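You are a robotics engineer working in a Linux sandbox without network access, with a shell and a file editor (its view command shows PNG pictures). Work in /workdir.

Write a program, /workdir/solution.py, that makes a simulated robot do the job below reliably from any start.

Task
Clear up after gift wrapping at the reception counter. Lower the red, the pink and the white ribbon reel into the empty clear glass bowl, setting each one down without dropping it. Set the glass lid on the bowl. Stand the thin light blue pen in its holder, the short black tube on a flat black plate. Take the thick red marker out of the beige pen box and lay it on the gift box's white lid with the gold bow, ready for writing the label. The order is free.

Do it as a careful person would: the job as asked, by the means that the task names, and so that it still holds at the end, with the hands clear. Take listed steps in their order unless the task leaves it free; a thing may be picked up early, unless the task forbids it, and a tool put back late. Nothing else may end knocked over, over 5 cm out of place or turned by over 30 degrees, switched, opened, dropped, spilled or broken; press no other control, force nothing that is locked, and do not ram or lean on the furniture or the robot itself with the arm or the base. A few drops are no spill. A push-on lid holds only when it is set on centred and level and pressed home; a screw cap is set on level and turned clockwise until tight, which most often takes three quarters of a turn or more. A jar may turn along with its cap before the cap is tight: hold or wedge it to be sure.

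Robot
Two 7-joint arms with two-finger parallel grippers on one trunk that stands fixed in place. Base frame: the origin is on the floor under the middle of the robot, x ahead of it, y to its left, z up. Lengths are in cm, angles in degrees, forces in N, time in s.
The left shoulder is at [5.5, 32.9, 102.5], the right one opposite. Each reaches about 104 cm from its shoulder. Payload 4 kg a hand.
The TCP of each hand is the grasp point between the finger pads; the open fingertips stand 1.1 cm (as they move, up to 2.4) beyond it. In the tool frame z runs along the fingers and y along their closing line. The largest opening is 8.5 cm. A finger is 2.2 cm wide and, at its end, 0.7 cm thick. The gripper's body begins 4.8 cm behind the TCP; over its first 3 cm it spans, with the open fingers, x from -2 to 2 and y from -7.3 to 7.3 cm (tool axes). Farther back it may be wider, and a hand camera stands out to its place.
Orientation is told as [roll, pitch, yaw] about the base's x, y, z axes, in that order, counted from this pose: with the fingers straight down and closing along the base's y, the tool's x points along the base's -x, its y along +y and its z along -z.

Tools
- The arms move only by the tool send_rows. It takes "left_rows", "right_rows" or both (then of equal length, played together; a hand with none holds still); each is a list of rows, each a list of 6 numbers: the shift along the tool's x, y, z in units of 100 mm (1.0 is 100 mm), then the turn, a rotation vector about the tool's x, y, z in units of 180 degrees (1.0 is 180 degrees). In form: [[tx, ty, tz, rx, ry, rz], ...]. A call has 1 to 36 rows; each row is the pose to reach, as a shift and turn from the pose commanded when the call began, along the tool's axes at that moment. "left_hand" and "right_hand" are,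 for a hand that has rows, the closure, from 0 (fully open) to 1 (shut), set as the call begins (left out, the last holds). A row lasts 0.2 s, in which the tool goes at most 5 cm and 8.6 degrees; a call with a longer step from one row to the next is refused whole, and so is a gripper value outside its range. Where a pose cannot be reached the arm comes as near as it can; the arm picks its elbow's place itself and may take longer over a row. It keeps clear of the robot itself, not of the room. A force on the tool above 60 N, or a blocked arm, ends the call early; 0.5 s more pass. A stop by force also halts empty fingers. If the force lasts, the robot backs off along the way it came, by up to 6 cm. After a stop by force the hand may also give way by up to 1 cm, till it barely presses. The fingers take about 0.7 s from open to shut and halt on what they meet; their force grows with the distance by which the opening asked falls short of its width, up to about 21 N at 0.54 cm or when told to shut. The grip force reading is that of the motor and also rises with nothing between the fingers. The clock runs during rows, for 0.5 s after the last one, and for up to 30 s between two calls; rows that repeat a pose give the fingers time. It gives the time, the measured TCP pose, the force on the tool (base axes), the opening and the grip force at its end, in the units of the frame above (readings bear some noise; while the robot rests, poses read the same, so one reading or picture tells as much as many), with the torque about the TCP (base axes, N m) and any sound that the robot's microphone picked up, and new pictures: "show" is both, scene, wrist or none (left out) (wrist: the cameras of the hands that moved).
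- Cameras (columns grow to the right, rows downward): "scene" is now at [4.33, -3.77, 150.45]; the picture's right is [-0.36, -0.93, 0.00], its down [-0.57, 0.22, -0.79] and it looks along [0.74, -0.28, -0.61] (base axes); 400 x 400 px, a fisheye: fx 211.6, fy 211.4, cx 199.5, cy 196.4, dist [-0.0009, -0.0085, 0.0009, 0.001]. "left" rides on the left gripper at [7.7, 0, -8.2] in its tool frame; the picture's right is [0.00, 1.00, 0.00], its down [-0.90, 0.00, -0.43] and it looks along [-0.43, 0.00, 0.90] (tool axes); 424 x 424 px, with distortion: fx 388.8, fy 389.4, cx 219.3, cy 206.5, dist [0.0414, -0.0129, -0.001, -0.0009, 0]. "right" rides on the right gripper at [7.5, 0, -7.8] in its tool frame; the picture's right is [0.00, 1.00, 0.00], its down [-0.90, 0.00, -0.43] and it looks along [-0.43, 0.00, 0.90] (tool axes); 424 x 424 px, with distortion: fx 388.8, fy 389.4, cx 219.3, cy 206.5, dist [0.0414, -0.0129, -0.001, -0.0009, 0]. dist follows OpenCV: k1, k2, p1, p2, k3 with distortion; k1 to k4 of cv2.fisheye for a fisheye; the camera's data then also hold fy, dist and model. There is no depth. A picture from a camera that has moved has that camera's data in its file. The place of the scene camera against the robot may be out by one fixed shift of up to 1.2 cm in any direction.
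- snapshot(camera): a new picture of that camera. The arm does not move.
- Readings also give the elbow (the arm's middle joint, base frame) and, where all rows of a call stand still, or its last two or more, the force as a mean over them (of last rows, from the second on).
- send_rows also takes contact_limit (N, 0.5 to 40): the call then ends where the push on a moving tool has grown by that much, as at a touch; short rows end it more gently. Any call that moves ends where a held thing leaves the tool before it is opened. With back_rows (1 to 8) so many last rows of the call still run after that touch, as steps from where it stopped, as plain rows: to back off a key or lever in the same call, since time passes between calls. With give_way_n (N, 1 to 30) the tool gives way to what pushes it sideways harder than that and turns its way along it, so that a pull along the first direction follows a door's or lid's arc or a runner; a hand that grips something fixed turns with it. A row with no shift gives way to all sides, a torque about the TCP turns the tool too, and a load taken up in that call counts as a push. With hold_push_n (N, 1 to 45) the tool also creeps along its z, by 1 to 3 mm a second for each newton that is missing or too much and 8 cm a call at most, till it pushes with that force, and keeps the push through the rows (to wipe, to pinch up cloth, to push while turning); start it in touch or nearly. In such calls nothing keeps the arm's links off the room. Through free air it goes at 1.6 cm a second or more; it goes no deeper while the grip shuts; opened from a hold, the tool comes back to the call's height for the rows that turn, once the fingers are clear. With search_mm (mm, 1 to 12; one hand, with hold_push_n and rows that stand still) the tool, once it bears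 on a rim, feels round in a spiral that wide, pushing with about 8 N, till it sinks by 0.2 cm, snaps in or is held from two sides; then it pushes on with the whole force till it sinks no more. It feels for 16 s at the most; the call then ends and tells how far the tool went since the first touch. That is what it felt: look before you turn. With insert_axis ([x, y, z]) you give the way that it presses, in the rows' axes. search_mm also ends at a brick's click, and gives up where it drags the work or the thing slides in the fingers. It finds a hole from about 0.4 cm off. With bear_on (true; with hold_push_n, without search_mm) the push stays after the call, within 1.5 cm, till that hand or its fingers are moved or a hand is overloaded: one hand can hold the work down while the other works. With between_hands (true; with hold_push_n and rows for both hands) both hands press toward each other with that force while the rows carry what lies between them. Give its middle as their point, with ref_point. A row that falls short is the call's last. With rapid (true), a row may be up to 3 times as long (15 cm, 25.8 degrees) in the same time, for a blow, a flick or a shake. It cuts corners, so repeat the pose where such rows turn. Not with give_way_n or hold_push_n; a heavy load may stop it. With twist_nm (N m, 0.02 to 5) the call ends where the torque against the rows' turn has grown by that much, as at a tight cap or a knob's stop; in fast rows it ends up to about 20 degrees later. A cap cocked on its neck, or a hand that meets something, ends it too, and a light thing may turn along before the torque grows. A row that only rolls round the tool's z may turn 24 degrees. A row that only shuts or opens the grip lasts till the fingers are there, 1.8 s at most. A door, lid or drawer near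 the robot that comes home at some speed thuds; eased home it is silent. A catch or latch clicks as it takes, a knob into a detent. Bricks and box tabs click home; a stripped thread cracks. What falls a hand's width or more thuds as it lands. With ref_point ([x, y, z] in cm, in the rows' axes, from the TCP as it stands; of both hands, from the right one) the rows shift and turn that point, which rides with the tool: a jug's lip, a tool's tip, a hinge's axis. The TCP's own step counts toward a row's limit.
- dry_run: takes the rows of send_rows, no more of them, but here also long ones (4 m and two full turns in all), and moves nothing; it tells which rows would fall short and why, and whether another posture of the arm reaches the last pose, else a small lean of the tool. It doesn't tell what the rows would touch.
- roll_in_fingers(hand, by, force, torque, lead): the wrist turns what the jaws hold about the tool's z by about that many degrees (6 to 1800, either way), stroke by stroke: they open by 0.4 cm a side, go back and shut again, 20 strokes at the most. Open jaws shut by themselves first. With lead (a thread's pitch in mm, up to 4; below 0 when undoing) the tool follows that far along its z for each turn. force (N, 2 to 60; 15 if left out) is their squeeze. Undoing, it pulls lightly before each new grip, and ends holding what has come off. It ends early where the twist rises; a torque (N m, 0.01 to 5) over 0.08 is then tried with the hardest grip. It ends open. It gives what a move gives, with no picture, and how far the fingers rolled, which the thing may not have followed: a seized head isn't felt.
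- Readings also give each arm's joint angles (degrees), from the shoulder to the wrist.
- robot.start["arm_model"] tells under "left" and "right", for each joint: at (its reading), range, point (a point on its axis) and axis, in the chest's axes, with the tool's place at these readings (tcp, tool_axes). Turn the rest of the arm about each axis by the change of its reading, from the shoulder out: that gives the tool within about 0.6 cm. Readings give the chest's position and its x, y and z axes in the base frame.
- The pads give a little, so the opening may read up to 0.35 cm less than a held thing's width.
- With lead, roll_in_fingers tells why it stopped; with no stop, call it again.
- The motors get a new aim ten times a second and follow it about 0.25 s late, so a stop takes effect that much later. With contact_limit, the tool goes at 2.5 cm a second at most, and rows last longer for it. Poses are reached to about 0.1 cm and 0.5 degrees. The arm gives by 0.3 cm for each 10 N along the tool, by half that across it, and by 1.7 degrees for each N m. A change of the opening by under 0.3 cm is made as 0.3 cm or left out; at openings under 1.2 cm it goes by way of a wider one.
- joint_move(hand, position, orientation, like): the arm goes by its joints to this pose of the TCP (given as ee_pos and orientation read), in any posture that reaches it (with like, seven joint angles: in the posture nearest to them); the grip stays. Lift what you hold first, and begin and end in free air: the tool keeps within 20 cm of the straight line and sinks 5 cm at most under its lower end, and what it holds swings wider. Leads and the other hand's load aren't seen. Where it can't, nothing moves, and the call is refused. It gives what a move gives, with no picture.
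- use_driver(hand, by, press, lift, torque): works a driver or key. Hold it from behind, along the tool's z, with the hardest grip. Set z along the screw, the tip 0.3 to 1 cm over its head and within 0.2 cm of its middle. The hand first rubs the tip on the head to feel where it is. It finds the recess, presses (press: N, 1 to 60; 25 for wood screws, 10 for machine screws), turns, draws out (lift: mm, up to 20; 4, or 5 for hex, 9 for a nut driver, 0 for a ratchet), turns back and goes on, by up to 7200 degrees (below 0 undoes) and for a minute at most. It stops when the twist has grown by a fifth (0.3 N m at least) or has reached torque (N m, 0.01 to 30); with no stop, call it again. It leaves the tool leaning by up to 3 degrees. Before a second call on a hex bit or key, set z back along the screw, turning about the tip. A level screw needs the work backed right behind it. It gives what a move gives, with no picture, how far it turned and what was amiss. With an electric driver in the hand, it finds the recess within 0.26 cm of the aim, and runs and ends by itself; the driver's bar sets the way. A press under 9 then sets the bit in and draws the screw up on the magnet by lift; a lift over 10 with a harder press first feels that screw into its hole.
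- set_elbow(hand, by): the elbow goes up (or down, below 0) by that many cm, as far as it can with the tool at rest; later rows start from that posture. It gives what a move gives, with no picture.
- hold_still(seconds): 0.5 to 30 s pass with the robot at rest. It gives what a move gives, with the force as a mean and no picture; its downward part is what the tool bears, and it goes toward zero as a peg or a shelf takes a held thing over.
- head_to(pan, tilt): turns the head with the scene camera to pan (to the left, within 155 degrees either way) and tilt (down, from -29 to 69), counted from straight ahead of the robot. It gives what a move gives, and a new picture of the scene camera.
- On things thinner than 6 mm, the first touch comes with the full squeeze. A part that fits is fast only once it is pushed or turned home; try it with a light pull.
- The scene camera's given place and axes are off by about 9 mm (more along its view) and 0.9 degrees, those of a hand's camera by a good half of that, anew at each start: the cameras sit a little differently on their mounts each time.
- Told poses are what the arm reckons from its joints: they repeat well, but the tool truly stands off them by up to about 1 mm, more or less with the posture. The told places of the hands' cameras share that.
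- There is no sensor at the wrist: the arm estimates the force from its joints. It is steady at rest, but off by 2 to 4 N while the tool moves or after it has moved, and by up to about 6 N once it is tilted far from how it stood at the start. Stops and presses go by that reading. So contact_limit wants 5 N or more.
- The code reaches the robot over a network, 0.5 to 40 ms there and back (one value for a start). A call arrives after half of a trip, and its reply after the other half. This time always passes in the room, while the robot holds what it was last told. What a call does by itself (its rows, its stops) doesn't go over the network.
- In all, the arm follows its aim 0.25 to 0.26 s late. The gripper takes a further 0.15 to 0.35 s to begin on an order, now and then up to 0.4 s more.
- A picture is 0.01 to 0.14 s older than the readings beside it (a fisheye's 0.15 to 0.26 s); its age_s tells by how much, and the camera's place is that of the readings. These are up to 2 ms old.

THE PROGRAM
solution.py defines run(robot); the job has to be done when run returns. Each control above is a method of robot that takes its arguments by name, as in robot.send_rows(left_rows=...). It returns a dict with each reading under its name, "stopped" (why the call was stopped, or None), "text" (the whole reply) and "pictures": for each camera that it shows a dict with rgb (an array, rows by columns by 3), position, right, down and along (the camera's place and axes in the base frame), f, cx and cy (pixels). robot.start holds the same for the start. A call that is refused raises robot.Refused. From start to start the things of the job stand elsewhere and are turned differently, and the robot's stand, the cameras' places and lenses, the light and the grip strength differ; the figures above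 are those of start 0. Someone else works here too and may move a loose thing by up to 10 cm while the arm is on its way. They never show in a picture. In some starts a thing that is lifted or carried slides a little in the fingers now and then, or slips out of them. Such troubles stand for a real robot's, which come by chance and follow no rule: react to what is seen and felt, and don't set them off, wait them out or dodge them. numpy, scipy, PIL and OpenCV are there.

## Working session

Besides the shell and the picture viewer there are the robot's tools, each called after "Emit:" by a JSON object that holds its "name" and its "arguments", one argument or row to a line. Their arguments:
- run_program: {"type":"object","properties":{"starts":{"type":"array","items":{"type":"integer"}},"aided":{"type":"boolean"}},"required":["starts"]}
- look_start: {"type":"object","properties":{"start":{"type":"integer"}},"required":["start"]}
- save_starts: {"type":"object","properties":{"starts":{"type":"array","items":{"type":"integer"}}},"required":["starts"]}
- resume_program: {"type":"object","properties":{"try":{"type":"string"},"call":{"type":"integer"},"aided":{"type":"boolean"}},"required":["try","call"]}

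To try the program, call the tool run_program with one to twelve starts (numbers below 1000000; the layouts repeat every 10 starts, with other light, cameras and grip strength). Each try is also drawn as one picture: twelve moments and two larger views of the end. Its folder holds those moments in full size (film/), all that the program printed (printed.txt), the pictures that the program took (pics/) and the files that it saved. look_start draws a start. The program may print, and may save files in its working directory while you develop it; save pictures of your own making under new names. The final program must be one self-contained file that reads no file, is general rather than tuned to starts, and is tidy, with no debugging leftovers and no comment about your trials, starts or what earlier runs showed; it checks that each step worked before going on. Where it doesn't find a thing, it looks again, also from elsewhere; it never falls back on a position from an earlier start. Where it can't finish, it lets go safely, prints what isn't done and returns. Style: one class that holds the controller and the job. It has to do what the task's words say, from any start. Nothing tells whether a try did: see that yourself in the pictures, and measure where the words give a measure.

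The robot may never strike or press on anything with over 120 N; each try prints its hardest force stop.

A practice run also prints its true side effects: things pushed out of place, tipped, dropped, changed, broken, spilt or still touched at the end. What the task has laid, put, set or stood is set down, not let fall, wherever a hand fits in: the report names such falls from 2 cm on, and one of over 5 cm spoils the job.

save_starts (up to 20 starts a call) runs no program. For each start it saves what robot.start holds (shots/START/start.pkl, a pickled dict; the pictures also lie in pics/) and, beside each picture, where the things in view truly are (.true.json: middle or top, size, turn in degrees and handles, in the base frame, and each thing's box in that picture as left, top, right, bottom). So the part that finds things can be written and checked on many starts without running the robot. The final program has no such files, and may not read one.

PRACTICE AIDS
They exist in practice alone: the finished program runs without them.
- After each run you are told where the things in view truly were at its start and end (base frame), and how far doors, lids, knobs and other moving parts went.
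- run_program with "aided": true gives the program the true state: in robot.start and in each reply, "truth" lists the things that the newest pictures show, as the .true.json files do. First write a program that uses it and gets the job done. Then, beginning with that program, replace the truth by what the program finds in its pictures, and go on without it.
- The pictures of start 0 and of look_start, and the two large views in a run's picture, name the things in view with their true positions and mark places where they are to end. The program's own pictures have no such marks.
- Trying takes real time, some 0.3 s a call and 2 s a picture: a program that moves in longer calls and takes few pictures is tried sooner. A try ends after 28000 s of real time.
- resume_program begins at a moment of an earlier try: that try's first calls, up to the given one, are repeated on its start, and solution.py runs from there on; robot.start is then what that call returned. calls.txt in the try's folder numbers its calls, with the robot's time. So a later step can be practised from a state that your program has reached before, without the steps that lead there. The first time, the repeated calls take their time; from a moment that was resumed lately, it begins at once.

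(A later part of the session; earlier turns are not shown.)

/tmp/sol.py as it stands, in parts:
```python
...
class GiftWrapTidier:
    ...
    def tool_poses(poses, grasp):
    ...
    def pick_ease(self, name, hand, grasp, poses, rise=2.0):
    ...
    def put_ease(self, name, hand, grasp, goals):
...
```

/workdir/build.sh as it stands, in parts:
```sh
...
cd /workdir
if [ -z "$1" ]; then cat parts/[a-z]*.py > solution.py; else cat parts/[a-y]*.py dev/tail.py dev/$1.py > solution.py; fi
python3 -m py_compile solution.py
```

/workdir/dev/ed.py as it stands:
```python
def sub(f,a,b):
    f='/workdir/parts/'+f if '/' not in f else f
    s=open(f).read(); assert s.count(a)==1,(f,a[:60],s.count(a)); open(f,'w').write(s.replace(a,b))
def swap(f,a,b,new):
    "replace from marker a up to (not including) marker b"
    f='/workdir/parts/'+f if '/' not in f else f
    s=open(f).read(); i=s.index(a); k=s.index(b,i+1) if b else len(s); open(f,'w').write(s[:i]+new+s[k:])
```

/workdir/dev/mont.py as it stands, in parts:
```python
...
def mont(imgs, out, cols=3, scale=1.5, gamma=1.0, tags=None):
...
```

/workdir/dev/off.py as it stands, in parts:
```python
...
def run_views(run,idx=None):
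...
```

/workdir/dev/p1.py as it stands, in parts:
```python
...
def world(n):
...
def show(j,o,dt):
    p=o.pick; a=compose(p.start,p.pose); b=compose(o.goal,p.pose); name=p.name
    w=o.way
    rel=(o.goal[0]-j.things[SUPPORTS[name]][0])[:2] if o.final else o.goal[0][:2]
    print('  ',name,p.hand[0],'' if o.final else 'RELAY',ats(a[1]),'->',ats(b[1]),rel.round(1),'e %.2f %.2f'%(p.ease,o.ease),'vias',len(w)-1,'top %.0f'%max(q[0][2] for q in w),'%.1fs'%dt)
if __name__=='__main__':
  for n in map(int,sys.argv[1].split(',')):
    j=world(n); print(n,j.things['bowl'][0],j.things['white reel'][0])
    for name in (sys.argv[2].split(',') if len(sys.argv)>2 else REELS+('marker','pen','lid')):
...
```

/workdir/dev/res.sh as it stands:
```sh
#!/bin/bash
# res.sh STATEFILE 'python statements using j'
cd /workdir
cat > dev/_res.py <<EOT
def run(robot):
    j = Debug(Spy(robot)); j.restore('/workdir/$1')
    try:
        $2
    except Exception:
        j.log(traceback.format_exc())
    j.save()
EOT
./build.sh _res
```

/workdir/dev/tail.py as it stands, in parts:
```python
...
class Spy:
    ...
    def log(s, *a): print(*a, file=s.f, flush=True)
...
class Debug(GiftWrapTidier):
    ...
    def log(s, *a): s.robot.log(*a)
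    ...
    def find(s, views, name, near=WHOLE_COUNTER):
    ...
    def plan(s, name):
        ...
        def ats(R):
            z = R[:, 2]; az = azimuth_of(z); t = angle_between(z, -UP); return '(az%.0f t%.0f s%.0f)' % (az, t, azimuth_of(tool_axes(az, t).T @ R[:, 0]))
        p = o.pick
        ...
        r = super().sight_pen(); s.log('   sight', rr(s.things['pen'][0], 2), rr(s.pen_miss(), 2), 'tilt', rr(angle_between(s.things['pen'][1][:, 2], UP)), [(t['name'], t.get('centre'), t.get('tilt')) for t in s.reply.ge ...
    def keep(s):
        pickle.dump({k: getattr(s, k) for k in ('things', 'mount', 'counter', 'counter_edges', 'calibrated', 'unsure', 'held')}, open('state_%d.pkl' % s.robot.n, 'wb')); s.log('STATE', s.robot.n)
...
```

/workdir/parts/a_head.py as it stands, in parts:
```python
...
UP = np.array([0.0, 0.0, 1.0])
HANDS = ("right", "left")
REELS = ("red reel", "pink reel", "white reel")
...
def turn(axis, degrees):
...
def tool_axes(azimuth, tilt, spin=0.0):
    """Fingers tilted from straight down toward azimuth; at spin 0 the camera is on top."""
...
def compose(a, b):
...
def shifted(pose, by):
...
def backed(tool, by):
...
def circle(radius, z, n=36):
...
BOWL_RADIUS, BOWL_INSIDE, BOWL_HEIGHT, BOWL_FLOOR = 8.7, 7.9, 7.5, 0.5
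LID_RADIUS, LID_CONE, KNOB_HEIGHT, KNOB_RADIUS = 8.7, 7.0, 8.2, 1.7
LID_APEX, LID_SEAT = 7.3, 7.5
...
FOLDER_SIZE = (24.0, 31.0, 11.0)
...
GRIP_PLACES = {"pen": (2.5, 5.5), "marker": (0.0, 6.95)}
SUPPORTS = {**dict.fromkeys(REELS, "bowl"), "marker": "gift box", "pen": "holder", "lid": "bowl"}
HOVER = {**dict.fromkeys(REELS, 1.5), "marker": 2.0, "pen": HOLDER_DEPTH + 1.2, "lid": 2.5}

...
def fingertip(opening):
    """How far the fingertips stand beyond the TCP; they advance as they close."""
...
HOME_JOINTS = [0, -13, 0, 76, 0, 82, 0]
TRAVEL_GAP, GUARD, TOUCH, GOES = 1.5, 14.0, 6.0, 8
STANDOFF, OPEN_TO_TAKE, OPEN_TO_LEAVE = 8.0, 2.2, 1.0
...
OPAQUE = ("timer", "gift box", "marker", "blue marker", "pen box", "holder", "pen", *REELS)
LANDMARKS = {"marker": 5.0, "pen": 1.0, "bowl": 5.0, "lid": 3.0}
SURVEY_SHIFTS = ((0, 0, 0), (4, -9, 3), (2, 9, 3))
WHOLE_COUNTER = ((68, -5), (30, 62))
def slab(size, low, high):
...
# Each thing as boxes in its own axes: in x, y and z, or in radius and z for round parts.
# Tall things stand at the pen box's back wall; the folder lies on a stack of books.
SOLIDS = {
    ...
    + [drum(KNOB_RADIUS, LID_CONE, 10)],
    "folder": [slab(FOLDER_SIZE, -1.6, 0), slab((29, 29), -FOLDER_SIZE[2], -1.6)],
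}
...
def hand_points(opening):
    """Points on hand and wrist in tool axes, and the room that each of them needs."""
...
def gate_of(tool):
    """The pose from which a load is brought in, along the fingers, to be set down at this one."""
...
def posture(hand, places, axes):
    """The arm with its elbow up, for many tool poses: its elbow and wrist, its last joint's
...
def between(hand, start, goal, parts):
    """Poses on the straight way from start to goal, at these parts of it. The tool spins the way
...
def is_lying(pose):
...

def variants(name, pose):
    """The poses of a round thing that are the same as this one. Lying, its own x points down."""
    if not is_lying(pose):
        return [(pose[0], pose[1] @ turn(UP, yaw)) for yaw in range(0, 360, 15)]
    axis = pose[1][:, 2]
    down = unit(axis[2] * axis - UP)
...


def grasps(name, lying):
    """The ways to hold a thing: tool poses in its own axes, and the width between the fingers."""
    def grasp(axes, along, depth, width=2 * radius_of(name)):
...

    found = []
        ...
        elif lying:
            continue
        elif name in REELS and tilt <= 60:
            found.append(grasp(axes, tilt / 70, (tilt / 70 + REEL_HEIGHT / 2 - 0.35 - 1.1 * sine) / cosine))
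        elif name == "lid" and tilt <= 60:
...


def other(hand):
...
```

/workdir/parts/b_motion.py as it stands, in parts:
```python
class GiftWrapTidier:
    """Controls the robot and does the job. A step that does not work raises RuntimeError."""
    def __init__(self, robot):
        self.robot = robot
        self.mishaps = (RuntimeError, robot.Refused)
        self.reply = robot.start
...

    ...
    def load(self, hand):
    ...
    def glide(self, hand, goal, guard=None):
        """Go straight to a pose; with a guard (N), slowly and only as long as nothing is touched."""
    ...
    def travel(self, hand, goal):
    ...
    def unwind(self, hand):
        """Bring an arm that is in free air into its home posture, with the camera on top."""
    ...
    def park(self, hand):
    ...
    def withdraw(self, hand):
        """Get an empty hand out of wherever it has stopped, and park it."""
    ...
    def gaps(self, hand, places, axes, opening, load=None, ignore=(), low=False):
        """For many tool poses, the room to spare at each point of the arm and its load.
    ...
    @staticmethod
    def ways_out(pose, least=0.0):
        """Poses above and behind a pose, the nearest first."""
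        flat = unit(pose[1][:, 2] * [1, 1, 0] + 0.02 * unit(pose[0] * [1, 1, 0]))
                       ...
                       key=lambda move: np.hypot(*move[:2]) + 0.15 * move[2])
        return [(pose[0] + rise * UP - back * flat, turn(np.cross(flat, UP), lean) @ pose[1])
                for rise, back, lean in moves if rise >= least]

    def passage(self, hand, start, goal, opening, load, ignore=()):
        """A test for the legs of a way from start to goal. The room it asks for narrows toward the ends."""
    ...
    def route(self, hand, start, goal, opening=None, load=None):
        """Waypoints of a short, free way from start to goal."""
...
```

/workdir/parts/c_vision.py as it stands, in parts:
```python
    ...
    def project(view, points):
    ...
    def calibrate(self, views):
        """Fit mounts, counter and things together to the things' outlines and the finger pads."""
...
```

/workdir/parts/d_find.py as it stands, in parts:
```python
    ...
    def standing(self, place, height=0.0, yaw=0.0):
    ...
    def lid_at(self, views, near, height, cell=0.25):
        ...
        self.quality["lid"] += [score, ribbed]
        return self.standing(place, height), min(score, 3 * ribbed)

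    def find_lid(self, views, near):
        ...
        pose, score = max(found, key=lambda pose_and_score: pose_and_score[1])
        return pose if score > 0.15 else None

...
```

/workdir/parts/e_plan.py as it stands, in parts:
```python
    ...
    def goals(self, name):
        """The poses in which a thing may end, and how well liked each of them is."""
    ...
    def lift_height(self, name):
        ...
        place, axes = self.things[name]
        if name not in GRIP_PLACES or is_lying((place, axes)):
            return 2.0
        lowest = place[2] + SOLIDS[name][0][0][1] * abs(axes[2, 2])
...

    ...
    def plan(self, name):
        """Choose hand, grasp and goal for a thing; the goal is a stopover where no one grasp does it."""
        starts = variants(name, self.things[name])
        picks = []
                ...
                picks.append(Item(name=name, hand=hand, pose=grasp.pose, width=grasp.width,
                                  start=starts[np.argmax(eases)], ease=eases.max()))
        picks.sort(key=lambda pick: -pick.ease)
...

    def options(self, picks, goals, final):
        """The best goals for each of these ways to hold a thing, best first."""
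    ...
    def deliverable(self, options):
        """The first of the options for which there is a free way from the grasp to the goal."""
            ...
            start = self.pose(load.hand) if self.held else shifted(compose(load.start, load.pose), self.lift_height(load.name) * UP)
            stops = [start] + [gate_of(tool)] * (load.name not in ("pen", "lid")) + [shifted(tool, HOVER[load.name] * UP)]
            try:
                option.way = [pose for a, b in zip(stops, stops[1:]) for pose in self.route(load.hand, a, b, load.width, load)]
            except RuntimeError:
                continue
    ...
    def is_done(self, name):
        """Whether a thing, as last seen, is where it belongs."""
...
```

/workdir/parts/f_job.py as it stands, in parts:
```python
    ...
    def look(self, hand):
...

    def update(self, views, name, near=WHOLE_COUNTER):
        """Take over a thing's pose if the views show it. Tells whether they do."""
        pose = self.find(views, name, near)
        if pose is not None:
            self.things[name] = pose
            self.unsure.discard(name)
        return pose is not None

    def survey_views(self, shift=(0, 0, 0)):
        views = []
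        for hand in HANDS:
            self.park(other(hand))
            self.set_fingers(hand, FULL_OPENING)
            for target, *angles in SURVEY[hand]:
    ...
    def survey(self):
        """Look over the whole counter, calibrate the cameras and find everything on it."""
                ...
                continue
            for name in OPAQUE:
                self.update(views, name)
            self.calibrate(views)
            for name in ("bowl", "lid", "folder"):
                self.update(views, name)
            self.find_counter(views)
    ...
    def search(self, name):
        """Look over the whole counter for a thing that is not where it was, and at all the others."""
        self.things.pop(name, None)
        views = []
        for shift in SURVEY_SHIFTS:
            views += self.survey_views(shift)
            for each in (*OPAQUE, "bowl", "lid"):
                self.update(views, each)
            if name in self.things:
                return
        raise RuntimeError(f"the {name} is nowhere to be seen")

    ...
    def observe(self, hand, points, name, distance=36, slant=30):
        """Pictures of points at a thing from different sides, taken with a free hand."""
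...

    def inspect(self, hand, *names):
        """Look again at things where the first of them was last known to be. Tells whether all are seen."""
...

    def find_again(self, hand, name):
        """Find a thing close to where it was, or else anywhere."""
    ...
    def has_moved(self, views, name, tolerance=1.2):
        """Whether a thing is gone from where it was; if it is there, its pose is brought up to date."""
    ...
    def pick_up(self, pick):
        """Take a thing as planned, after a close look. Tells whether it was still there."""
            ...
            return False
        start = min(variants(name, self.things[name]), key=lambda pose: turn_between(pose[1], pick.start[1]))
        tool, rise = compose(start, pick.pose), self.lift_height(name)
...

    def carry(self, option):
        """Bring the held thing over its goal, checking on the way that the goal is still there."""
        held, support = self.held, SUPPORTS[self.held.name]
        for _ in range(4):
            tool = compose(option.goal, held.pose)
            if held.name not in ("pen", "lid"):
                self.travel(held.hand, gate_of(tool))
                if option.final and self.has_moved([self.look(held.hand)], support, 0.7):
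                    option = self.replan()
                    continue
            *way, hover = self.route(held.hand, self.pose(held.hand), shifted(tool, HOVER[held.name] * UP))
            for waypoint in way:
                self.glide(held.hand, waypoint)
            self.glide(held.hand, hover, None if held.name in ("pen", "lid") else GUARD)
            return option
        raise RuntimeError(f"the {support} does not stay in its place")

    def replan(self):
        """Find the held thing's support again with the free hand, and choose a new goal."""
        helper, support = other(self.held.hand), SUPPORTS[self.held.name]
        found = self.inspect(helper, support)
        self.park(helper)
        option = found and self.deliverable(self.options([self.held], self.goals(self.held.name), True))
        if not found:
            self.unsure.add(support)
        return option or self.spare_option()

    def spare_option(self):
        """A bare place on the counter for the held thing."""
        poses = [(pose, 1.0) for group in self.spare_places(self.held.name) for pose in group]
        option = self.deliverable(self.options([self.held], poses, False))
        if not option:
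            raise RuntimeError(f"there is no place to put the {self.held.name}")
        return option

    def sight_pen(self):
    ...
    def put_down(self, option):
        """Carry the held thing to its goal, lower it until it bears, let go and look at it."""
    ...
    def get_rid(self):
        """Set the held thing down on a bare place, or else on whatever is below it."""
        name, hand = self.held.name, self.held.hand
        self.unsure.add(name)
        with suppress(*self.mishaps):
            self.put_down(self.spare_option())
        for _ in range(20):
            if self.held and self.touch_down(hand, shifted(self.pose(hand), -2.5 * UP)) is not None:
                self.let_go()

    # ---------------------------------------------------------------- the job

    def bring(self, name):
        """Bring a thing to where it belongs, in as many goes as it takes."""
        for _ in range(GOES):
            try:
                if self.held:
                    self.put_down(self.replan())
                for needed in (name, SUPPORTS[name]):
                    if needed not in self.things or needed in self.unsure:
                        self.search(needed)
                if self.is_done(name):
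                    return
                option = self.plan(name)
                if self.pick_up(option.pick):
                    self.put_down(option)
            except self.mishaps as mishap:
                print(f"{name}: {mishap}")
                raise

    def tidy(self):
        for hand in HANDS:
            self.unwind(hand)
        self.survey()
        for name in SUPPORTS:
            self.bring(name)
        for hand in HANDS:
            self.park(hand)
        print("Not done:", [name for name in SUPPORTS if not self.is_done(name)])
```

View /workdir/pics/m.png

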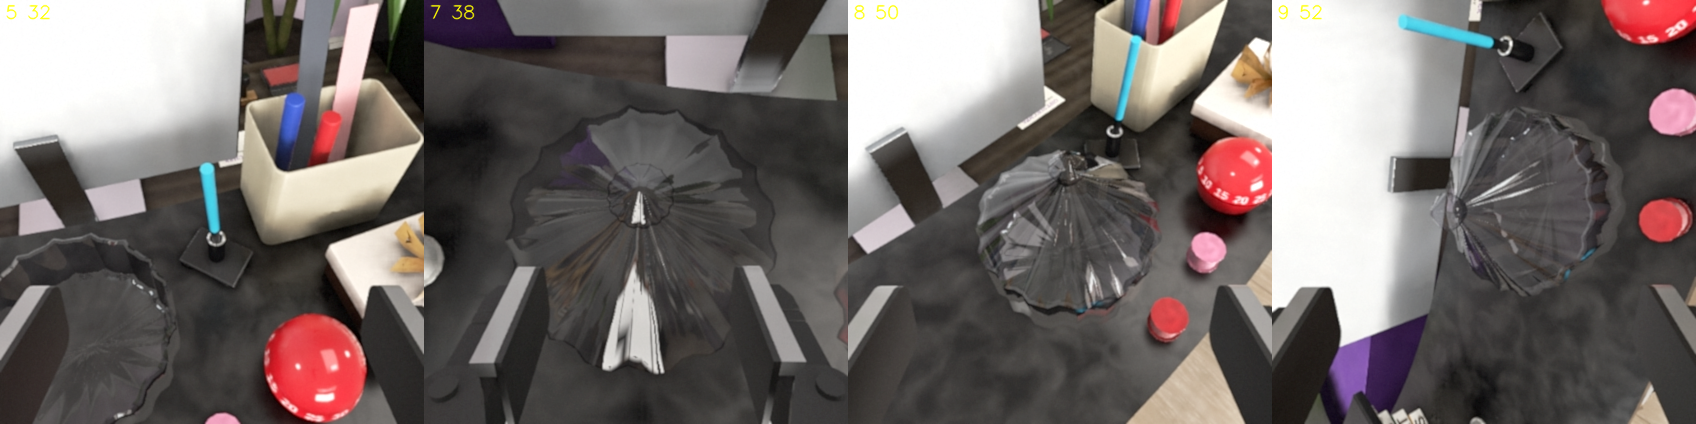

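```bash
cd /workdir; python3 - <<'EOF'
import sys; sys.path.insert(0,'dev')
from ed import *
sub('a_head.py','8.7, 7.0, 8.2, 1.7','8.7, 7.0, 8.2, 1.6')
sub('a_head.py','"lid": 2.5}','"lid": 3.5}')
sub('b_motion.py','(RuntimeError, robot.Refused)','(RuntimeError, ValueError, LookupError, robot.Refused)')
sub('d_find.py','''        return self.standing(place, height), min(score, 3 * ribbed)''','''        on_bowl = "bowl" in self.things and np.linalg.norm(place - self.things["bowl"][0][:2]) < BOWL_RADIUS
        return self.standing(place, height), min(score, 2 * ribbed) * (height > 0) if on_bowl else score''')
sub('d_find.py','return pose if score > 0.15 else None','return pose if score > 0.17 else None')
swap('f_job.py','    def update','    def survey_views','''    def update(self, views, name, near=WHOLE_COUNTER):
        """Take over a thing's pose if the views show it; what rests on it moves along. Tells whether they do."""
        pose = self.find(views, name, near)
        if pose is None:
            return False
        for rider in [n for n in SUPPORTS if SUPPORTS[n] == name and self.is_done(n)]:
            if np.linalg.norm(pose[0] - self.things[name][0]) > 1.0:
                self.things[rider] = shifted(self.things[rider], pose[0] - self.things[name][0])
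        self.things[name] = pose
        self.unsure.discard(name)
        return True

''')
sub('f_job.py','''            for name in OPAQUE:
                self.update(views, name)
            self.calibrate(views)
            for name in ("bowl", "lid", "folder"):
''','''            for name in OPAQUE:
                self.update(views, name)
            self.calibrate(views)
            for name in (*GLASS, "folder"):
''')
sub('f_job.py','''        self.things.pop(name, None)
        views = []
        for shift in SURVEY_SHIFTS:
            views += self.survey_views(shift)
            for each in (*OPAQUE, "bowl", "lid"):
                self.update(views, each)
            if name in self.things:
                return
''','''        self.unsure.add(name)
        views = []
        for shift in SURVEY_SHIFTS:
            views += self.survey_views(shift)
            for each in GLASS + OPAQUE:
                self.update(views, each)
            if name not in self.unsure:
                return
''')
sub('a_head.py','LANDMARKS =','GLASS = ("bowl", "lid")\nLANDMARKS =')
swap('f_job.py','    def inspect','    def find_again','''    def inspect(self, hand, name, *others):
        """Look again at a thing, and at others beside it, round where it was. Tells whether it is seen."""
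        place, axes = self.things[name]
        views = self.observe(hand, [place + LANDMARKS.get(name, 0.0) * axes[:, 2]], name)
        if not views or not self.update(views, name, (place, 13)):
            return False
        for each in others:
            self.update(views, each, (place, 13))
        return True

''')
swap('f_job.py','    def carry','    def spare_option','''    def carry(self, option):
        """Bring the held thing over its goal, checking on the way that the goal is still there."""
        name, hand = self.held.name, self.held.hand
        for _ in range(4):
            tool = compose(option.goal, self.held.pose)
            if name in GATED:
                self.travel(hand, gate_of(tool))
                if option.final and self.has_moved([self.look(hand)], SUPPORTS[name], 0.7):
                    option = self.replan()
                    continue
                self.glide(hand, shifted(tool, HOVER[name] * UP), GUARD)
                return option
            self.travel(hand, shifted(tool, HOVER[name] * UP))
            if name != "lid" or not option.final or self.bowl_is_below():
                return option
            option = self.replan()
        raise RuntimeError(f"the {SUPPORTS[name]} does not stay in its place")

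    def bowl_is_below(self):
        """Whether the free hand's camera shows the bowl still under the held lid."""
        helper = other(self.held.hand)
        views = self.observe(helper, [self.things["bowl"][0] + 5 * UP], "bowl", 36, 45)
        self.park(helper)
        return not views or not self.has_moved(views, "bowl", 0.7)

    def replan(self):
        """Find the held thing's support again with the free hand, and choose a new goal."""
        name, helper = self.held.name, other(self.held.hand)
        found = self.inspect(helper, SUPPORTS[name], *[reel for reel in REELS if name in REELS and self.is_done(reel)])
        self.park(helper)
        if not found:
            self.unsure.add(SUPPORTS[name])
        return self.deliverable(self.options([self.held], self.goals(name) if found else [], True)) or self.spare_option()

''')
sub('a_head.py','HOVER = {','GATED = (*REELS, "marker")\nHOVER = {')
swap('e_plan.py','            stops = [start]','            except RuntimeError','''            over = shifted(tool, HOVER[load.name] * UP)
            try:
                self.route(load.hand, start, gate_of(tool) if load.name in GATED else over, load.width, load)
                if load.name not in GATED or self.passage(load.hand, gate_of(tool), over, load.width, load)(gate_of(tool), over):
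                    return option
''')
sub('e_plan.py','''                continue
            return option
        return None''','''                continue
        return None''')
swap('f_job.py','    # ---------------------------------------------------------------- the job',None,'''    # ---------------------------------------------------------------- the job

    def recover(self, name):
        """After a mishap, try once more with what is held; else set it down, draw back and look afresh."""
        if self.held and not self.held.troubled:
            self.held.troubled = True
            return
        with suppress(*self.mishaps):
            if self.held:
                self.get_rid()
        for hand in HANDS:
            with suppress(*self.mishaps):
                self.withdraw(hand)
        self.unsure.add(name)

    def bring(self, name):
        """Bring a thing to where it belongs, in as many goes as it takes."""
        for _ in range(GOES):
            try:
                if self.held:
                    self.put_down(self.replan())
                for needed in (name, SUPPORTS[name]):
                    if needed not in self.things or needed in self.unsure:
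                        self.search(needed)
                if self.is_done(name):
                    return
                option = self.plan(name)
                if self.pick_up(option.pick):
                    self.put_down(option)
            except self.mishaps as mishap:
                print(f"{name}: {mishap}")
                self.recover(name)
        if self.held:
            self.held.troubled = True
            self.recover(name)

    def review(self, name, *others):
        """Look once more at things that were dealt with, in case they have moved since."""
        try:
            hand = HANDS[int(self.things[name][0][1] > -5)]
            self.park(other(hand))
            if not self.inspect(hand, name, *others):
                self.unsure.add(name)
        except self.mishaps:
            self.recover(name)

    def not_done(self):
        return [name for name in SUPPORTS if name in self.unsure or not self.is_done(name)]

    def work(self, last_round):
        """One round through the job. The lid waits for the reels, unless nothing more can be done for them."""
        for name in (*REELS, "marker", "pen"):
            self.bring(name)
        if not self.is_done("lid"):
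            self.review("bowl", *REELS)
        if last_round or not set(REELS) & set(self.not_done()):
            self.bring("lid")
        self.review("pen")
        self.review("marker", "gift box")

    def tidy(self):
        try:
            for hand in HANDS:
                self.unwind(hand)
            self.survey()
            for remaining in reversed(range(ROUNDS)):
                self.work(last_round=remaining == 0)
                if not self.not_done():
                    break
        except self.mishaps as mishap:
            print(f"Stopped: {mishap}")
        for hand in HANDS:
            with suppress(*self.mishaps):
                self.withdraw(hand)
        print("Not done: " + ", ".join(self.not_done()) if self.not_done() else "All done.")
''')
sub('a_head.py','TRAVEL_GAP, GUARD, TOUCH, GOES = 1.5, 14.0, 6.0, 8','TRAVEL_GAP, GUARD, TOUCH, GOES, ROUNDS = 1.5, 14.0, 6.0, 6, 3')
sub('e_plan.py','start=starts[np.argmax(eases)], ease=eases.max()))','start=starts[np.argmax(eases)], ease=eases.max(), troubled=False))')
open('parts/z_run.py','w').write('''

def run(robot):
    GiftWrapTidier(robot).tidy()
''')
s=open('dev/p1.py').read()
s=s.replace("    w=o.way\n","").replace(",'vias',len(w)-1,'top %.0f'%max(q[0][2] for q in w)","")
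s=s.replace("    print('  ',name,p.hand[0],'' if o.final else 'RELAY',ats(a[1]),'->',ats(b[1]),rel.round(1),'e %.2f %.2f'%(p.ease,o.ease),'%.1fs'%dt)","    print(' ',name.split()[0],p.hand[0],'' if o.final else 'RELAY',ats(a[1]),ats(b[1]),'%.2f %.2f'%(p.ease,o.ease),end=';')")
s=s.replace("print(n,j.things['bowl'][0],j.things['white reel'][0])","print('\\n',n,j.things['bowl'][0][:2],j.things['white reel'][0][:2],end='')")
s=s.replace("return '(az%.0f t%.0f s%.0f)'","return '(%.0f,%.0f,%.0f)'")
open('dev/p1.py','w').write(s)
s=open('dev/tail.py').read()
s=s.replace("    def keep(s):","""    def recover(s, name):
        s.log('MISHAP', name, traceback.format_exc().strip().split('\\n')[-1], [l.split()[-1] for l in traceback.format_exc().split('\\n') if ', in ' in l][1:]); super().recover(name)
    def keep(s):""")
open('dev/tail.py','w').write(s)
EOF
(python3 dev/p1.py 20,21,22,23,24 > /tmp/a.txt 2>&1 &) ; sleep 3; python3 dev/p1.py 25,26,27,28,29 > /tmp/b.txt 2>&1; sleep 20; cat /tmp/a.txt /tmp/b.txt
```

```text
 20 [ 67.  -11.6] [70.9 23.8]  red r  (0,30,0) (-45,30,-0) 1.23 1.00;  pink r  (-105,10,-0) (0,10,0) 1.21 0.92;  white r  (45,40,0) (90,40,0) 0.61 0.56;  marker r  (15,60,-0) (-30,30,-180) 0.68 0.72;  pen l  (-90,20,180) (-15,70,-0) 1.15 1.30;  lid r  (15,40,0) (0,40,0) 1.30 1.47;
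 21 [ 70.9 -11.1] [56.4 10.9]  red r  (0,25,0) (-15,25,0) 1.23 0.59;  pink r  (-60,35,0) (60,35,0) 1.23 0.57;  white r  (15,15,0) (0,15,0) 1.24 0.54;  marker r  (15,60,-0) (-30,30,-180) 0.68 0.72;  pen l  (-90,20,180) (-15,70,-0) 1.15 1.30;  lid r  (15,40,0) (0,40,0) 1.30 1.47;
 22 [ 72.  -11.6] [60.1  8.6]  red r  (-30,25,-0) (-15,25,0) 1.23 0.59;  pink r  (-15,35,-0) (60,35,0) 1.22 0.57;  white r  (30,15,-0) (0,15,0) 1.21 0.54;  marker r  (15,60,-0) (-30,30,-180) 0.68 0.72;  pen l  (-90,30,180) (-30,60,-0) 1.14 1.12;  lid r  (30,40,-0) (0,40,0) 1.30 1.47;
 23 [ 72.  -11.6] [58.5 -3.9]  red r  (0,25,0) (-15,25,0) 1.23 0.59;  pink r  (-15,35,-0) (60,35,0) 1.22 0.57;  white r  (0,15,0) (0,15,0) 1.24 0.54;  marker r  (15,60,-0) (-30,30,-180) 0.68 0.72;  pen l  (-90,20,180) (-60,70,-0) 0.79 0.89;  lid r  (15,50,0) (0,50,0) 1.30 1.47;
 24 [ 75.7 -12. ] [86.6 22.2]  red r  (0,25,0) (0,25,0) 1.23 0.42;  pink r  (-30,35,-0) (60,35,0) 1.23 0.48;   no grasp takes the white reel to its place 3.207085609436035
  marker r  (15,60,-0) (-30,30,-180) 0.68 0.72;  pen l  (-90,20,180) (-60,70,-0) 0.43 0.47;  lid r  (15,45,0) (0,45,0) 1.30 1.47;
 25 [ 67.  -11.6] [73.8 21.5]  red r  (0,30,0) (-45,30,-0) 1.23 1.00;  pink r RELAY (60,20,-0) (60,20,-0) 0.16 0.18;  pink r  (30,10,-0) (0,10,0) 1.24 0.92;  white l RELAY (45,30,-0) (0,30,0) 0.61 0.68;  white r  (0,20,0) (60,20,-0) 1.24 1.25;  marker r  (15,60,-0) (-30,30,-180) 0.68 0.72;  pen l  (-90,20,180) (-60,70,-0) 1.15 1.30;  lid r  (15,40,0) (0,40,0) 1.30 1.47;
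 26 [ 67.  -11.6] [53.  -6.6]  red r  (0,30,0) (-45,30,-0) 1.23 1.00;  pink r  (-105,10,-0) (0,10,0) 1.21 0.92;  white r  (0,20,0) (60,20,-0) 1.24 1.25;  marker r  (15,60,-0) (-30,30,-180) 0.68 0.72;  pen l  (-90,20,180) (-60,70,-0) 1.15 1.29;  lid r  (15,40,0) (0,40,0) 1.30 1.47;
 27 [ 67.  -16.6] [60.9 21. ]  red r  (0,15,0) (-30,15,-0) 1.24 1.04;  pink r  (-15,30,0) (90,30,0) 1.22 0.95;  white r  (45,30,-0) (0,30,0) 1.23 0.96;  marker r  (15,60,180) (-30,30,-0) 0.69 0.73;  pen l  (-90,20,180) (-60,70,-0) 1.15 1.02;  lid r  (15,35,0) (0,35,0) 1.30 1.47;
 28 [ 72.  -11.6] [71.5 24.8]  red r  (0,25,0) (-15,25,0) 1.23 0.59;  pink r  (-15,35,-0) (60,35,0) 1.22 0.57;  white l RELAY (60,35,0) (0,35,0) 1.23 0.59;  white r  (75,15,-0) (0,15,0) 1.22 0.54;  marker r  (15,60,-0) (-30,30,-180) 0.68 0.72;  pen l RELAY (-90,30,180) (60,30,-180) 1.14 1.29;  pen r  (60,30,-180) (-45,60,-0) 1.14 1.29;  lid r  (15,45,0) (0,45,0) 1.30 1.47;
 29 [ 70.6 -10.7] [76.8 22.7]  red r  (0,30,0) (-15,30,0) 1.23 0.63;  pink r  (-30,20,0) (-30,20,0) 1.24 0.59;  white l RELAY (45,30,-0) (0,30,0) 0.16 0.18;  white r  (15,30,-0) (75,30,0) 1.23 1.07;  marker r  (15,60,-0) (-30,30,-180) 0.68 0.72;  pen l  (-90,20,180) (-15,70,-0) 1.15 1.30;  lid r  (15,40,0) (0,40,0) 1.30 1.47;
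```

```bash
cd /workdir; cat > dev/p2.py <<'EOF'
from p1 import *
for n,name in ((24,'white reel'),(29,'white reel'),(25,'pink reel')):
    j=world(n); starts=variants(name,j.things[name]); print(n,name,j.things[name][0],j.things['folder'][0],j.things['lid'][0],j.things['bowl'][0],j.things['timer'][0])
    rows=[]
    for hand,g in product(HANDS,grasps(name,False)):
        P,A=j.tool_poses(starts,g); reach=posture(hand,P,A).reach
        fit=np.min([j.gaps(hand,P-k*A[:,:,2],A,g.width+OPEN_TO_TAKE,ignore=(name,),low=True).min(1) for k in (0,4,8)],axis=0)
        e=j.pick_ease(name,hand,g,starts)
        rows+=[(min(reach[k],fit[k]),hand[0],ats(A[k]),reach[k],fit[k],e[k]) for k in range(len(P))]
    for r in sorted(rows,reverse=True)[:4]: print('   %.2f %s %s reach %.2f fit %.2f e %.2f'%r)
ims=[]
for n,i in((24,7),(24,8),(29,8)):
    S,G=load(n); ims.append(S[i]['rgb'])
mont(ims,'pics/m.png',3,1.2,0.8)
EOF
python3 dev/p2.py
```

```text
24 white reel [ 86.6  22.2 101.3] [ 84.   40.5 111. ] [ 78.   9. 100.] [ 75.7 -12.  100. ] [ 64.  -31.2 104.1]
   -0.78 l (45,45,0) reach -0.38 fit -0.78 e -1.00
   -0.82 l (45,40,0) reach -0.82 fit -0.69 e -1.00
   -1.13 l (45,45,180) reach -0.38 fit -1.13 e -1.00
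   -1.25 l (30,35,180) reach -0.05 fit -1.25 e -1.00
29 white reel [ 76.8  22.7 101.3] [ 79.   40.5 111. ] [ 73.   9. 100.] [ 70.6 -10.7 100. ] [ 59.  -31.2 104.1]
   0.20 l (45,25,180) reach 0.62 fit 0.20 e -1.00
   0.20 l (45,25,0) reach 0.62 fit 0.20 e -1.00
   0.19 l (45,30,-0) reach 1.00 fit 0.19 e 0.16
   0.18 l (45,35,0) reach 1.00 fit 0.18 e 0.15
25 pink reel [ 68.5 -24.5 101.3] [ 79.   40.5 111. ] [ 73.   9. 100.] [ 67.  -11.6 100. ] [ 59.  -31.2 104.1]
   0.65 r (-75,5,180) reach 0.70 fit 0.65 e -1.00
   0.61 r (0,0,-120) reach 0.61 fit 0.71 e -1.00
   0.61 r (0,0,-120) reach 0.61 fit 0.71 e -1.00
   0.61 r (0,0,-105) reach 0.61 fit 0.66 e -1.00
```

View /workdir/pics/m.png

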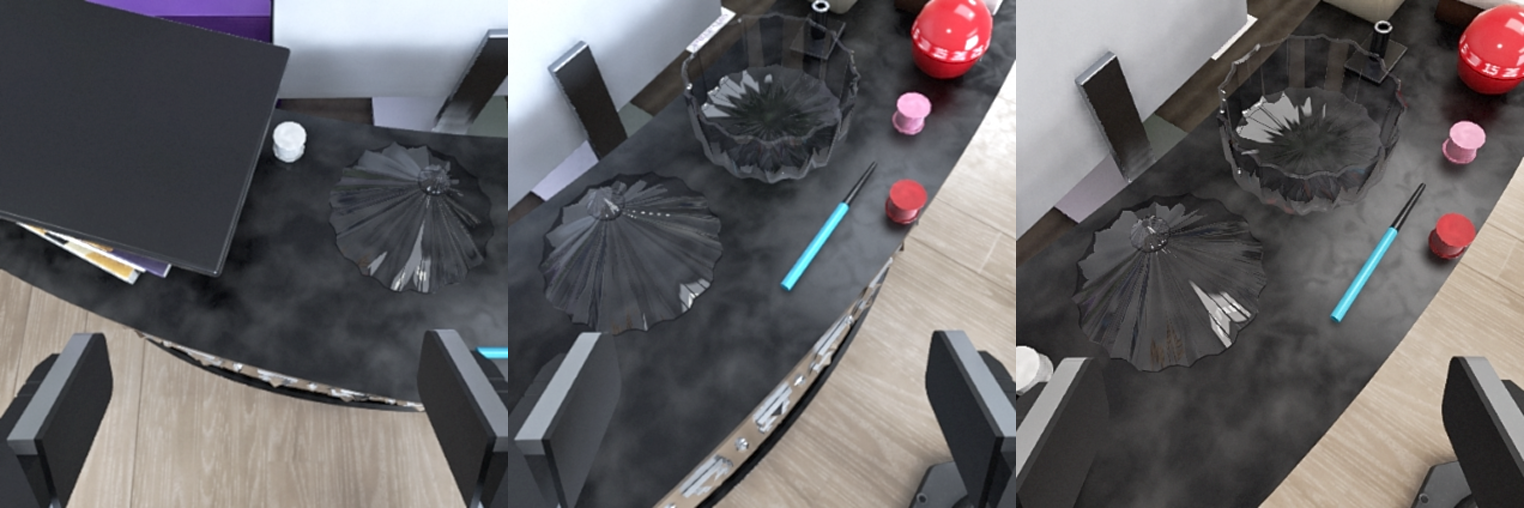

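```bash
cd /workdir; cat > dev/p3.py <<'EOF'
from p1 import *
seen={}
for n in (24,22,23,28):
  S,G=load(n)
  for s in S:
    for t in s['truth'] or []:
        c=t.get('centre',t.get('top'))
        if c[1]>15 and 'spool' not in t['name'] or 'monitor' in t['name']: seen[(t['name'],tuple(c))]=(t.get('size'),t.get('yaw'),t.get('foot_top_z'))
for k,v in seen.items(): print(k,v)
j,S,V=run_views('007_start28',[6,7,9,11]); 
mont([V[i].rgb.astype(np.uint8) for i in (6,7,11)],'pics/m.png',3,1.2,0.7)
EOF
python3 dev/p3.py
```

```text
('appointment folder', (84.0, 40.5, 110.2)) ([24.0, 31.0, 1.6], -16.0, [109.4, 111.0])
('magazine', (83.0, 40.5, 109.0)) ([21.0, 28.0, 0.7], -15.0, [108.7, 109.4])
('magazine', (84.0, 42.5, 108.3)) ([21.0, 28.0, 0.7], -24.0, [108.0, 108.7])
('magazine', (85.0, 44.5, 107.6)) ([21.0, 28.0, 0.7], -15.0, [107.3, 108.0])
('booking monitor', (106.0, -6.5, 98.5)) ([61.5, 16.0, 47.0], 90.0, [75.0, 122.0])
```

View /workdir/pics/m.png

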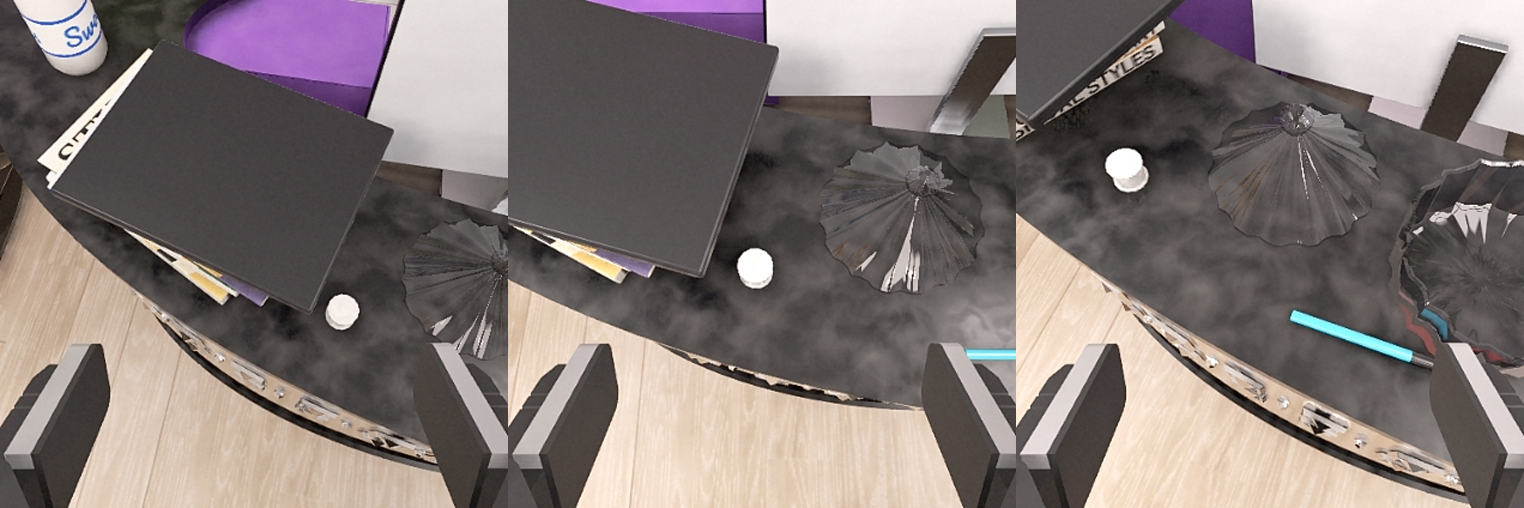

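```bash
cd /workdir; cat > dev/p3.py <<'EOF'
from off import *
ims=[]
for run,idx in (('009_start20',[14]),('010_start20',[1]),('007_start28',[11])):
    j,S,V=run_views(run,idx); F=(np.array([79+5*('28' in run),40.5,111.]),turn(UP,-16))
    v=V[idx[0]]; im=cv2.resize(np.uint8(255*(v.rgb/255)**.6),None,fx=4,fy=4,interpolation=cv2.INTER_CUBIC)
    P=[]
    for y,col in ((-15.5,(255,0,0)),(-12,(255,255,0)),(-10,(0,255,0)),(-8,(0,255,255))):
        for z in ((0,) if y<-15 else (-11,)):
            for x in range(-14,15,2):
                p=j.project(v,F[0]+F[1]@[x,y,z])*4+1.5; P.append(p); cv2.circle(im,tuple(p.astype(int)),2+2*(x==0),col,-1)
    c=np.clip(np.median(P,0).astype(int),250,1696-250); ims.append(im[c[1]-250:c[1]+250,c[0]-250:c[0]+250])
cv2.imwrite('pics/m.png',np.hstack(ims)[:,:,::-1])
EOF
python3 dev/p3.py
```

```text
(no output)
```

View /workdir/pics/m.png

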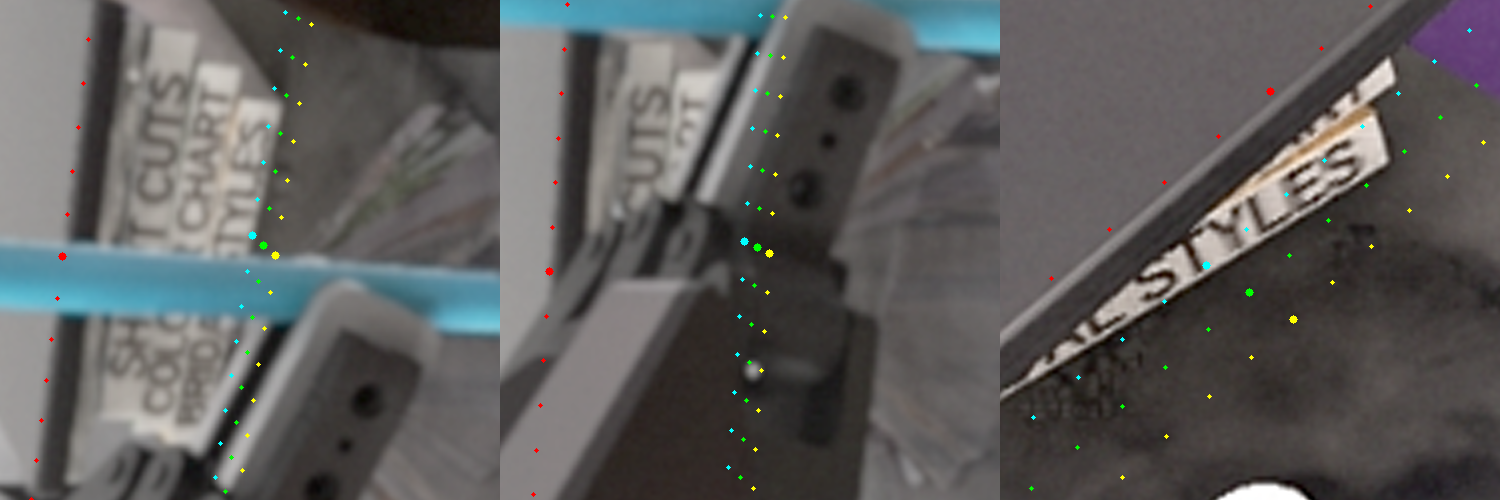

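```bash
cd /workdir; python3 - <<'EOF'
import sys; sys.path.insert(0,'dev')
from ed import *
sub('a_head.py','''slab((29, 29), -FOLDER_SIZE[2], -1.6)],''','''((-13.5, -14.6, -3.1), (12, 20, -1.6)), ((-16, -10.5, -11), (12, 22, -3.1))],''')
sub('a_head.py','the folder lies on a stack of books.','the folder overhangs a stack of magazines and books.')
EOF
python3 dev/p2.py | head -10; python3 dev/p1.py 24,29,25,20 'red reel,pink reel,white reel'
```

```text
24 white reel [ 86.6  22.2 101.3] [ 84.   40.5 111. ] [ 78.   9. 100.] [ 75.7 -12.  100. ] [ 64.  -31.2 104.1]
   0.16 l (30,45,-0) reach 1.00 fit 0.16 e -0.52
   0.02 l (15,60,-0) reach 0.74 fit 0.02 e -0.84
   -0.14 l (30,50,0) reach 1.00 fit -0.14 e -0.12
   -0.28 l (30,40,-0) reach 0.61 fit -0.28 e -0.22
29 white reel [ 76.8  22.7 101.3] [ 79.   40.5 111. ] [ 73.   9. 100.] [ 70.6 -10.7 100. ] [ 59.  -31.2 104.1]
   1.00 l (45,35,0) reach 1.00 fit 1.51 e 0.70
   0.97 l (45,30,-0) reach 1.00 fit 0.97 e 0.31
   0.85 l (45,40,0) reach 1.00 fit 0.85 e 0.76
   0.78 l (30,45,-0) reach 1.00 fit 0.78 e 0.03

 24 [ 75.7 -12. ] [86.6 22.2]  red r  (0,25,0) (0,25,0) 1.23 0.42;  pink r  (-30,35,-0) (60,35,0) 1.23 0.48;   no grasp takes the white reel to its place 2.7986202239990234

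 29 [ 70.6 -10.7] [76.8 22.7]  red r  (0,30,0) (-15,30,0) 1.23 0.63;  pink r  (-30,20,0) (-30,20,0) 1.24 0.59;  white l RELAY (45,40,0) (0,40,0) 0.76 0.84;  white r  (-30,30,0) (75,30,0) 1.23 1.07;
 25 [ 67.  -11.6] [73.8 21.5]  red r  (0,30,0) (-45,30,-0) 1.23 1.00;  pink r RELAY (60,20,-0) (60,20,-0) 0.16 0.18;  pink r  (30,10,-0) (0,10,0) 1.24 0.92;  white l RELAY (45,30,-0) (0,30,0) 0.61 0.68;  white r  (0,20,0) (60,20,-0) 1.24 1.25;
 20 [ 67.  -11.6] [70.9 23.8]  red r  (0,30,0) (-45,30,-0) 1.23 1.00;  pink r  (-105,10,-0) (0,10,0) 1.21 0.92;  white r  (45,40,0) (90,40,0) 0.64 0.57;
```

```bash
cd /workdir; cat > dev/p4.py <<'EOF'
from p1 import *
j=world(24); name='white reel'; c=j.things[name][0]
def scan(tag,spins=(0,180),op=5.8):
    rows=[]
    for tilt,spin in product(range(30,76,5),spins):
        A=np.array([tool_axes(az,tilt,spin) for az in np.arange(-20,70,2.5)]); s,co=np.sin(np.radians(tilt)),np.cos(np.radians(tilt))
        along=min(tilt/70,.85); depth=min((along+1.3-.35-1.1*s)/co,1.4)
        P=c+along*UP+(depth-fingertip(3.6))*A[:,:,2]
        G=np.min([j.gaps('left',P-k*A[:,:,2],A,op,ignore=(name,),low=True) for k in (0,2,4,6,8)],axis=0); reach=posture('left',P,A).reach
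        own=np.r_[hand_points(op)[0],np.zeros((6,3))]
        rows+=[(min(G[k].min(),3*reach[k]),ats(A[k]),reach[k],str(own[G[k].argmin()].round(1))) for k in range(len(P))]
    print(tag,'; '.join('%.2f %s r%.1f %s'%r for r in sorted(rows,reverse=True)[:4]))
scan('lid'); scan('roll',(-20,-10,10,20)); del j.things['lid']; scan('nolid')
EOF
python3 dev/p4.py
```

```text
lid 0.52 (35,45,-0) r0.7 [ -3.   4. -12.]; 0.38 (32,45,0) r1.0 [ 1.4 -6.9 -7.3]; 0.34 (38,45,-0) r0.5 [ -3.   4. -12.]; 0.16 (30,45,-0) r1.0 [ 1.4 -6.9 -7.3]
roll 0.77 (32,40,-10) r0.4 [ 1.4 -6.9 -7.3]; 0.75 (30,45,-10) r1.0 [-5.5  2.  -8.3]; 0.73 (32,40,-20) r0.4 [ 6.3 -2.1 -8. ]; 0.73 (30,40,-20) r0.6 [ 6.3 -2.1 -8. ]
nolid 1.65 (42,55,0) r0.8 [-1.1  2.9  2. ]; 1.65 (40,55,0) r1.0 [-1.1  2.9  2. ]; 1.65 (38,55,0) r1.0 [-1.1  2.9  2. ]; 1.63 (40,50,0) r0.7 [ 1.4 -6.3 -4.6]
```

```bash
cd /workdir; python3 - <<'EOF'
import sys; sys.path.insert(0,'dev')
from ed import *
sub('a_head.py','def variants(name, pose):','def variants(name, pose, step=15):')
sub('a_head.py','for yaw in range(0, 360, 15)]\n    axis','for yaw in range(0, 360, step)]\n    axis')
sub('e_plan.py','starts = variants(name, self.things[name])','starts = variants(name, self.things[name], 5)')
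sub('f_job.py','min(variants(name, self.things[name]), key','min(variants(name, self.things[name], 5), key')
sub('e_plan.py','''        if name not in GRIP_PLACES or is_lying((place, axes)):
            return 2.0''','''        if name not in GRIP_PLACES or is_lying((place, axes)):
            return 1.0 if name in REELS else 2.0''')
sub('b_motion.py','''        return [(pose[0] + rise * UP - back * flat, turn(np.cross(flat, UP), lean) @ pose[1])
                for rise, back, lean in moves if rise >= least]''','''        return [backed(pose, 5), backed(pose, 9)] + [
            (pose[0] + rise * UP - back * flat, turn(np.cross(flat, UP), lean) @ pose[1]) for rise, back, lean in moves]''')
sub('b_motion.py','def ways_out(pose, least=0.0):','def ways_out(pose):')
sub('b_motion.py','''"""Poses above and behind a pose, the nearest first."""''','''"""Poses behind and above a pose."""''')
EOF
time python3 dev/p1.py 24,25,28 'red reel,pink reel,white reel'; ./build.sh full
```

```text
 24 [ 75.7 -12. ] [86.6 22.2]  red r  (0,25,0) (0,25,0) 1.23 0.42;  pink r  (-35,35,-0) (60,35,0) 1.23 0.48;  white l RELAY (35,45,-0) (15,45,0) 0.18 0.19;   no grasp takes the white reel to its place 3.3272411823272705

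 25 [ 67.  -11.6] [73.8 21.5]  red r  (0,30,0) (-45,30,-0) 1.23 1.00;  pink r  (50,15,0) (0,15,0) 0.26 0.27;  white r  (40,40,-0) (90,40,0) 0.28 0.30;
 28 [ 72.  -11.6] [71.5 24.8]  red r  (0,25,0) (-15,25,0) 1.23 0.59;  pink r  (-20,35,0) (60,35,0) 1.23 0.57;  white l RELAY (50,30,0) (-15,30,0) 1.23 0.59;  white r  (-5,15,-0) (0,15,0) 1.24 0.54;real	0m33.823s
user	0m41.709s
sys	0m0.285s
```

```bash
cd /workdir; cat > dev/p5.py <<'EOF'
from p1 import *
j=world(24); B=j.things['bowl'][0]
for name in ('red reel','pink reel','white reel'):
    o=j.plan(name); j.things[name]=o.goal; print(name,o.goal[0]-B,o.ease)
goals=j.goals(name); print(len(goals))
rows=[]
for hand,g in product(HANDS,grasps(name,False)):
    e=j.put_ease(name,hand,g,goals); k=e.argmax()
    if e[k]>0:
        tool=compose(goals[k][0],g.pose); L=Item(name=name,hand=hand,pose=g.pose,width=g.width); over=shifted(tool,1.5*UP)
        P,A=between(hand,gate_of(tool),over,np.linspace(0,1,8)); G=j.gaps(hand,P,A,3.6,L)
        print(hand,ats(tool[1]),goals[k][0][0]-B,'%.2f'%e[k],G.min(1),G.min(0).argmin()-len(hand_points(3.6)[0]),posture(hand,P,A).reach.min())
EOF
python3 dev/p5.py
```

```text
red reel [1.2 0.  1.8] 0.4165501708511042
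pink reel [2.94 4.05 1.8 ] 0.4846034164154776
white reel [-10.2  29.5   1.3] 0.18662205265091514
576
right (-30,30,0) [ 4.05 -2.94  1.8 ] 0.14 [ 2.7   2.7   2.7   2.37  1.45  0.54 -0.25  0.29] 5 -0.04572828190022923
right (-30,35,-0) [ 4.05 -2.94  1.8 ] 0.41 [ 2.7   2.7   2.7   2.16  1.29  0.43 -0.33  0.29] 5 0.7143020783742079
right (-30,40,0) [ 4.05 -2.94  1.8 ] 0.07 [ 2.7   2.7   2.7   1.92  1.11  0.31 -0.4   0.29] 5 1.0
left (-30,40,0) [ 4.05 -2.94  1.8 ] 0.02 [ 2.7   2.7   2.7   1.92  1.11  0.31 -0.4   0.29] 5 0.02285457931611745
```

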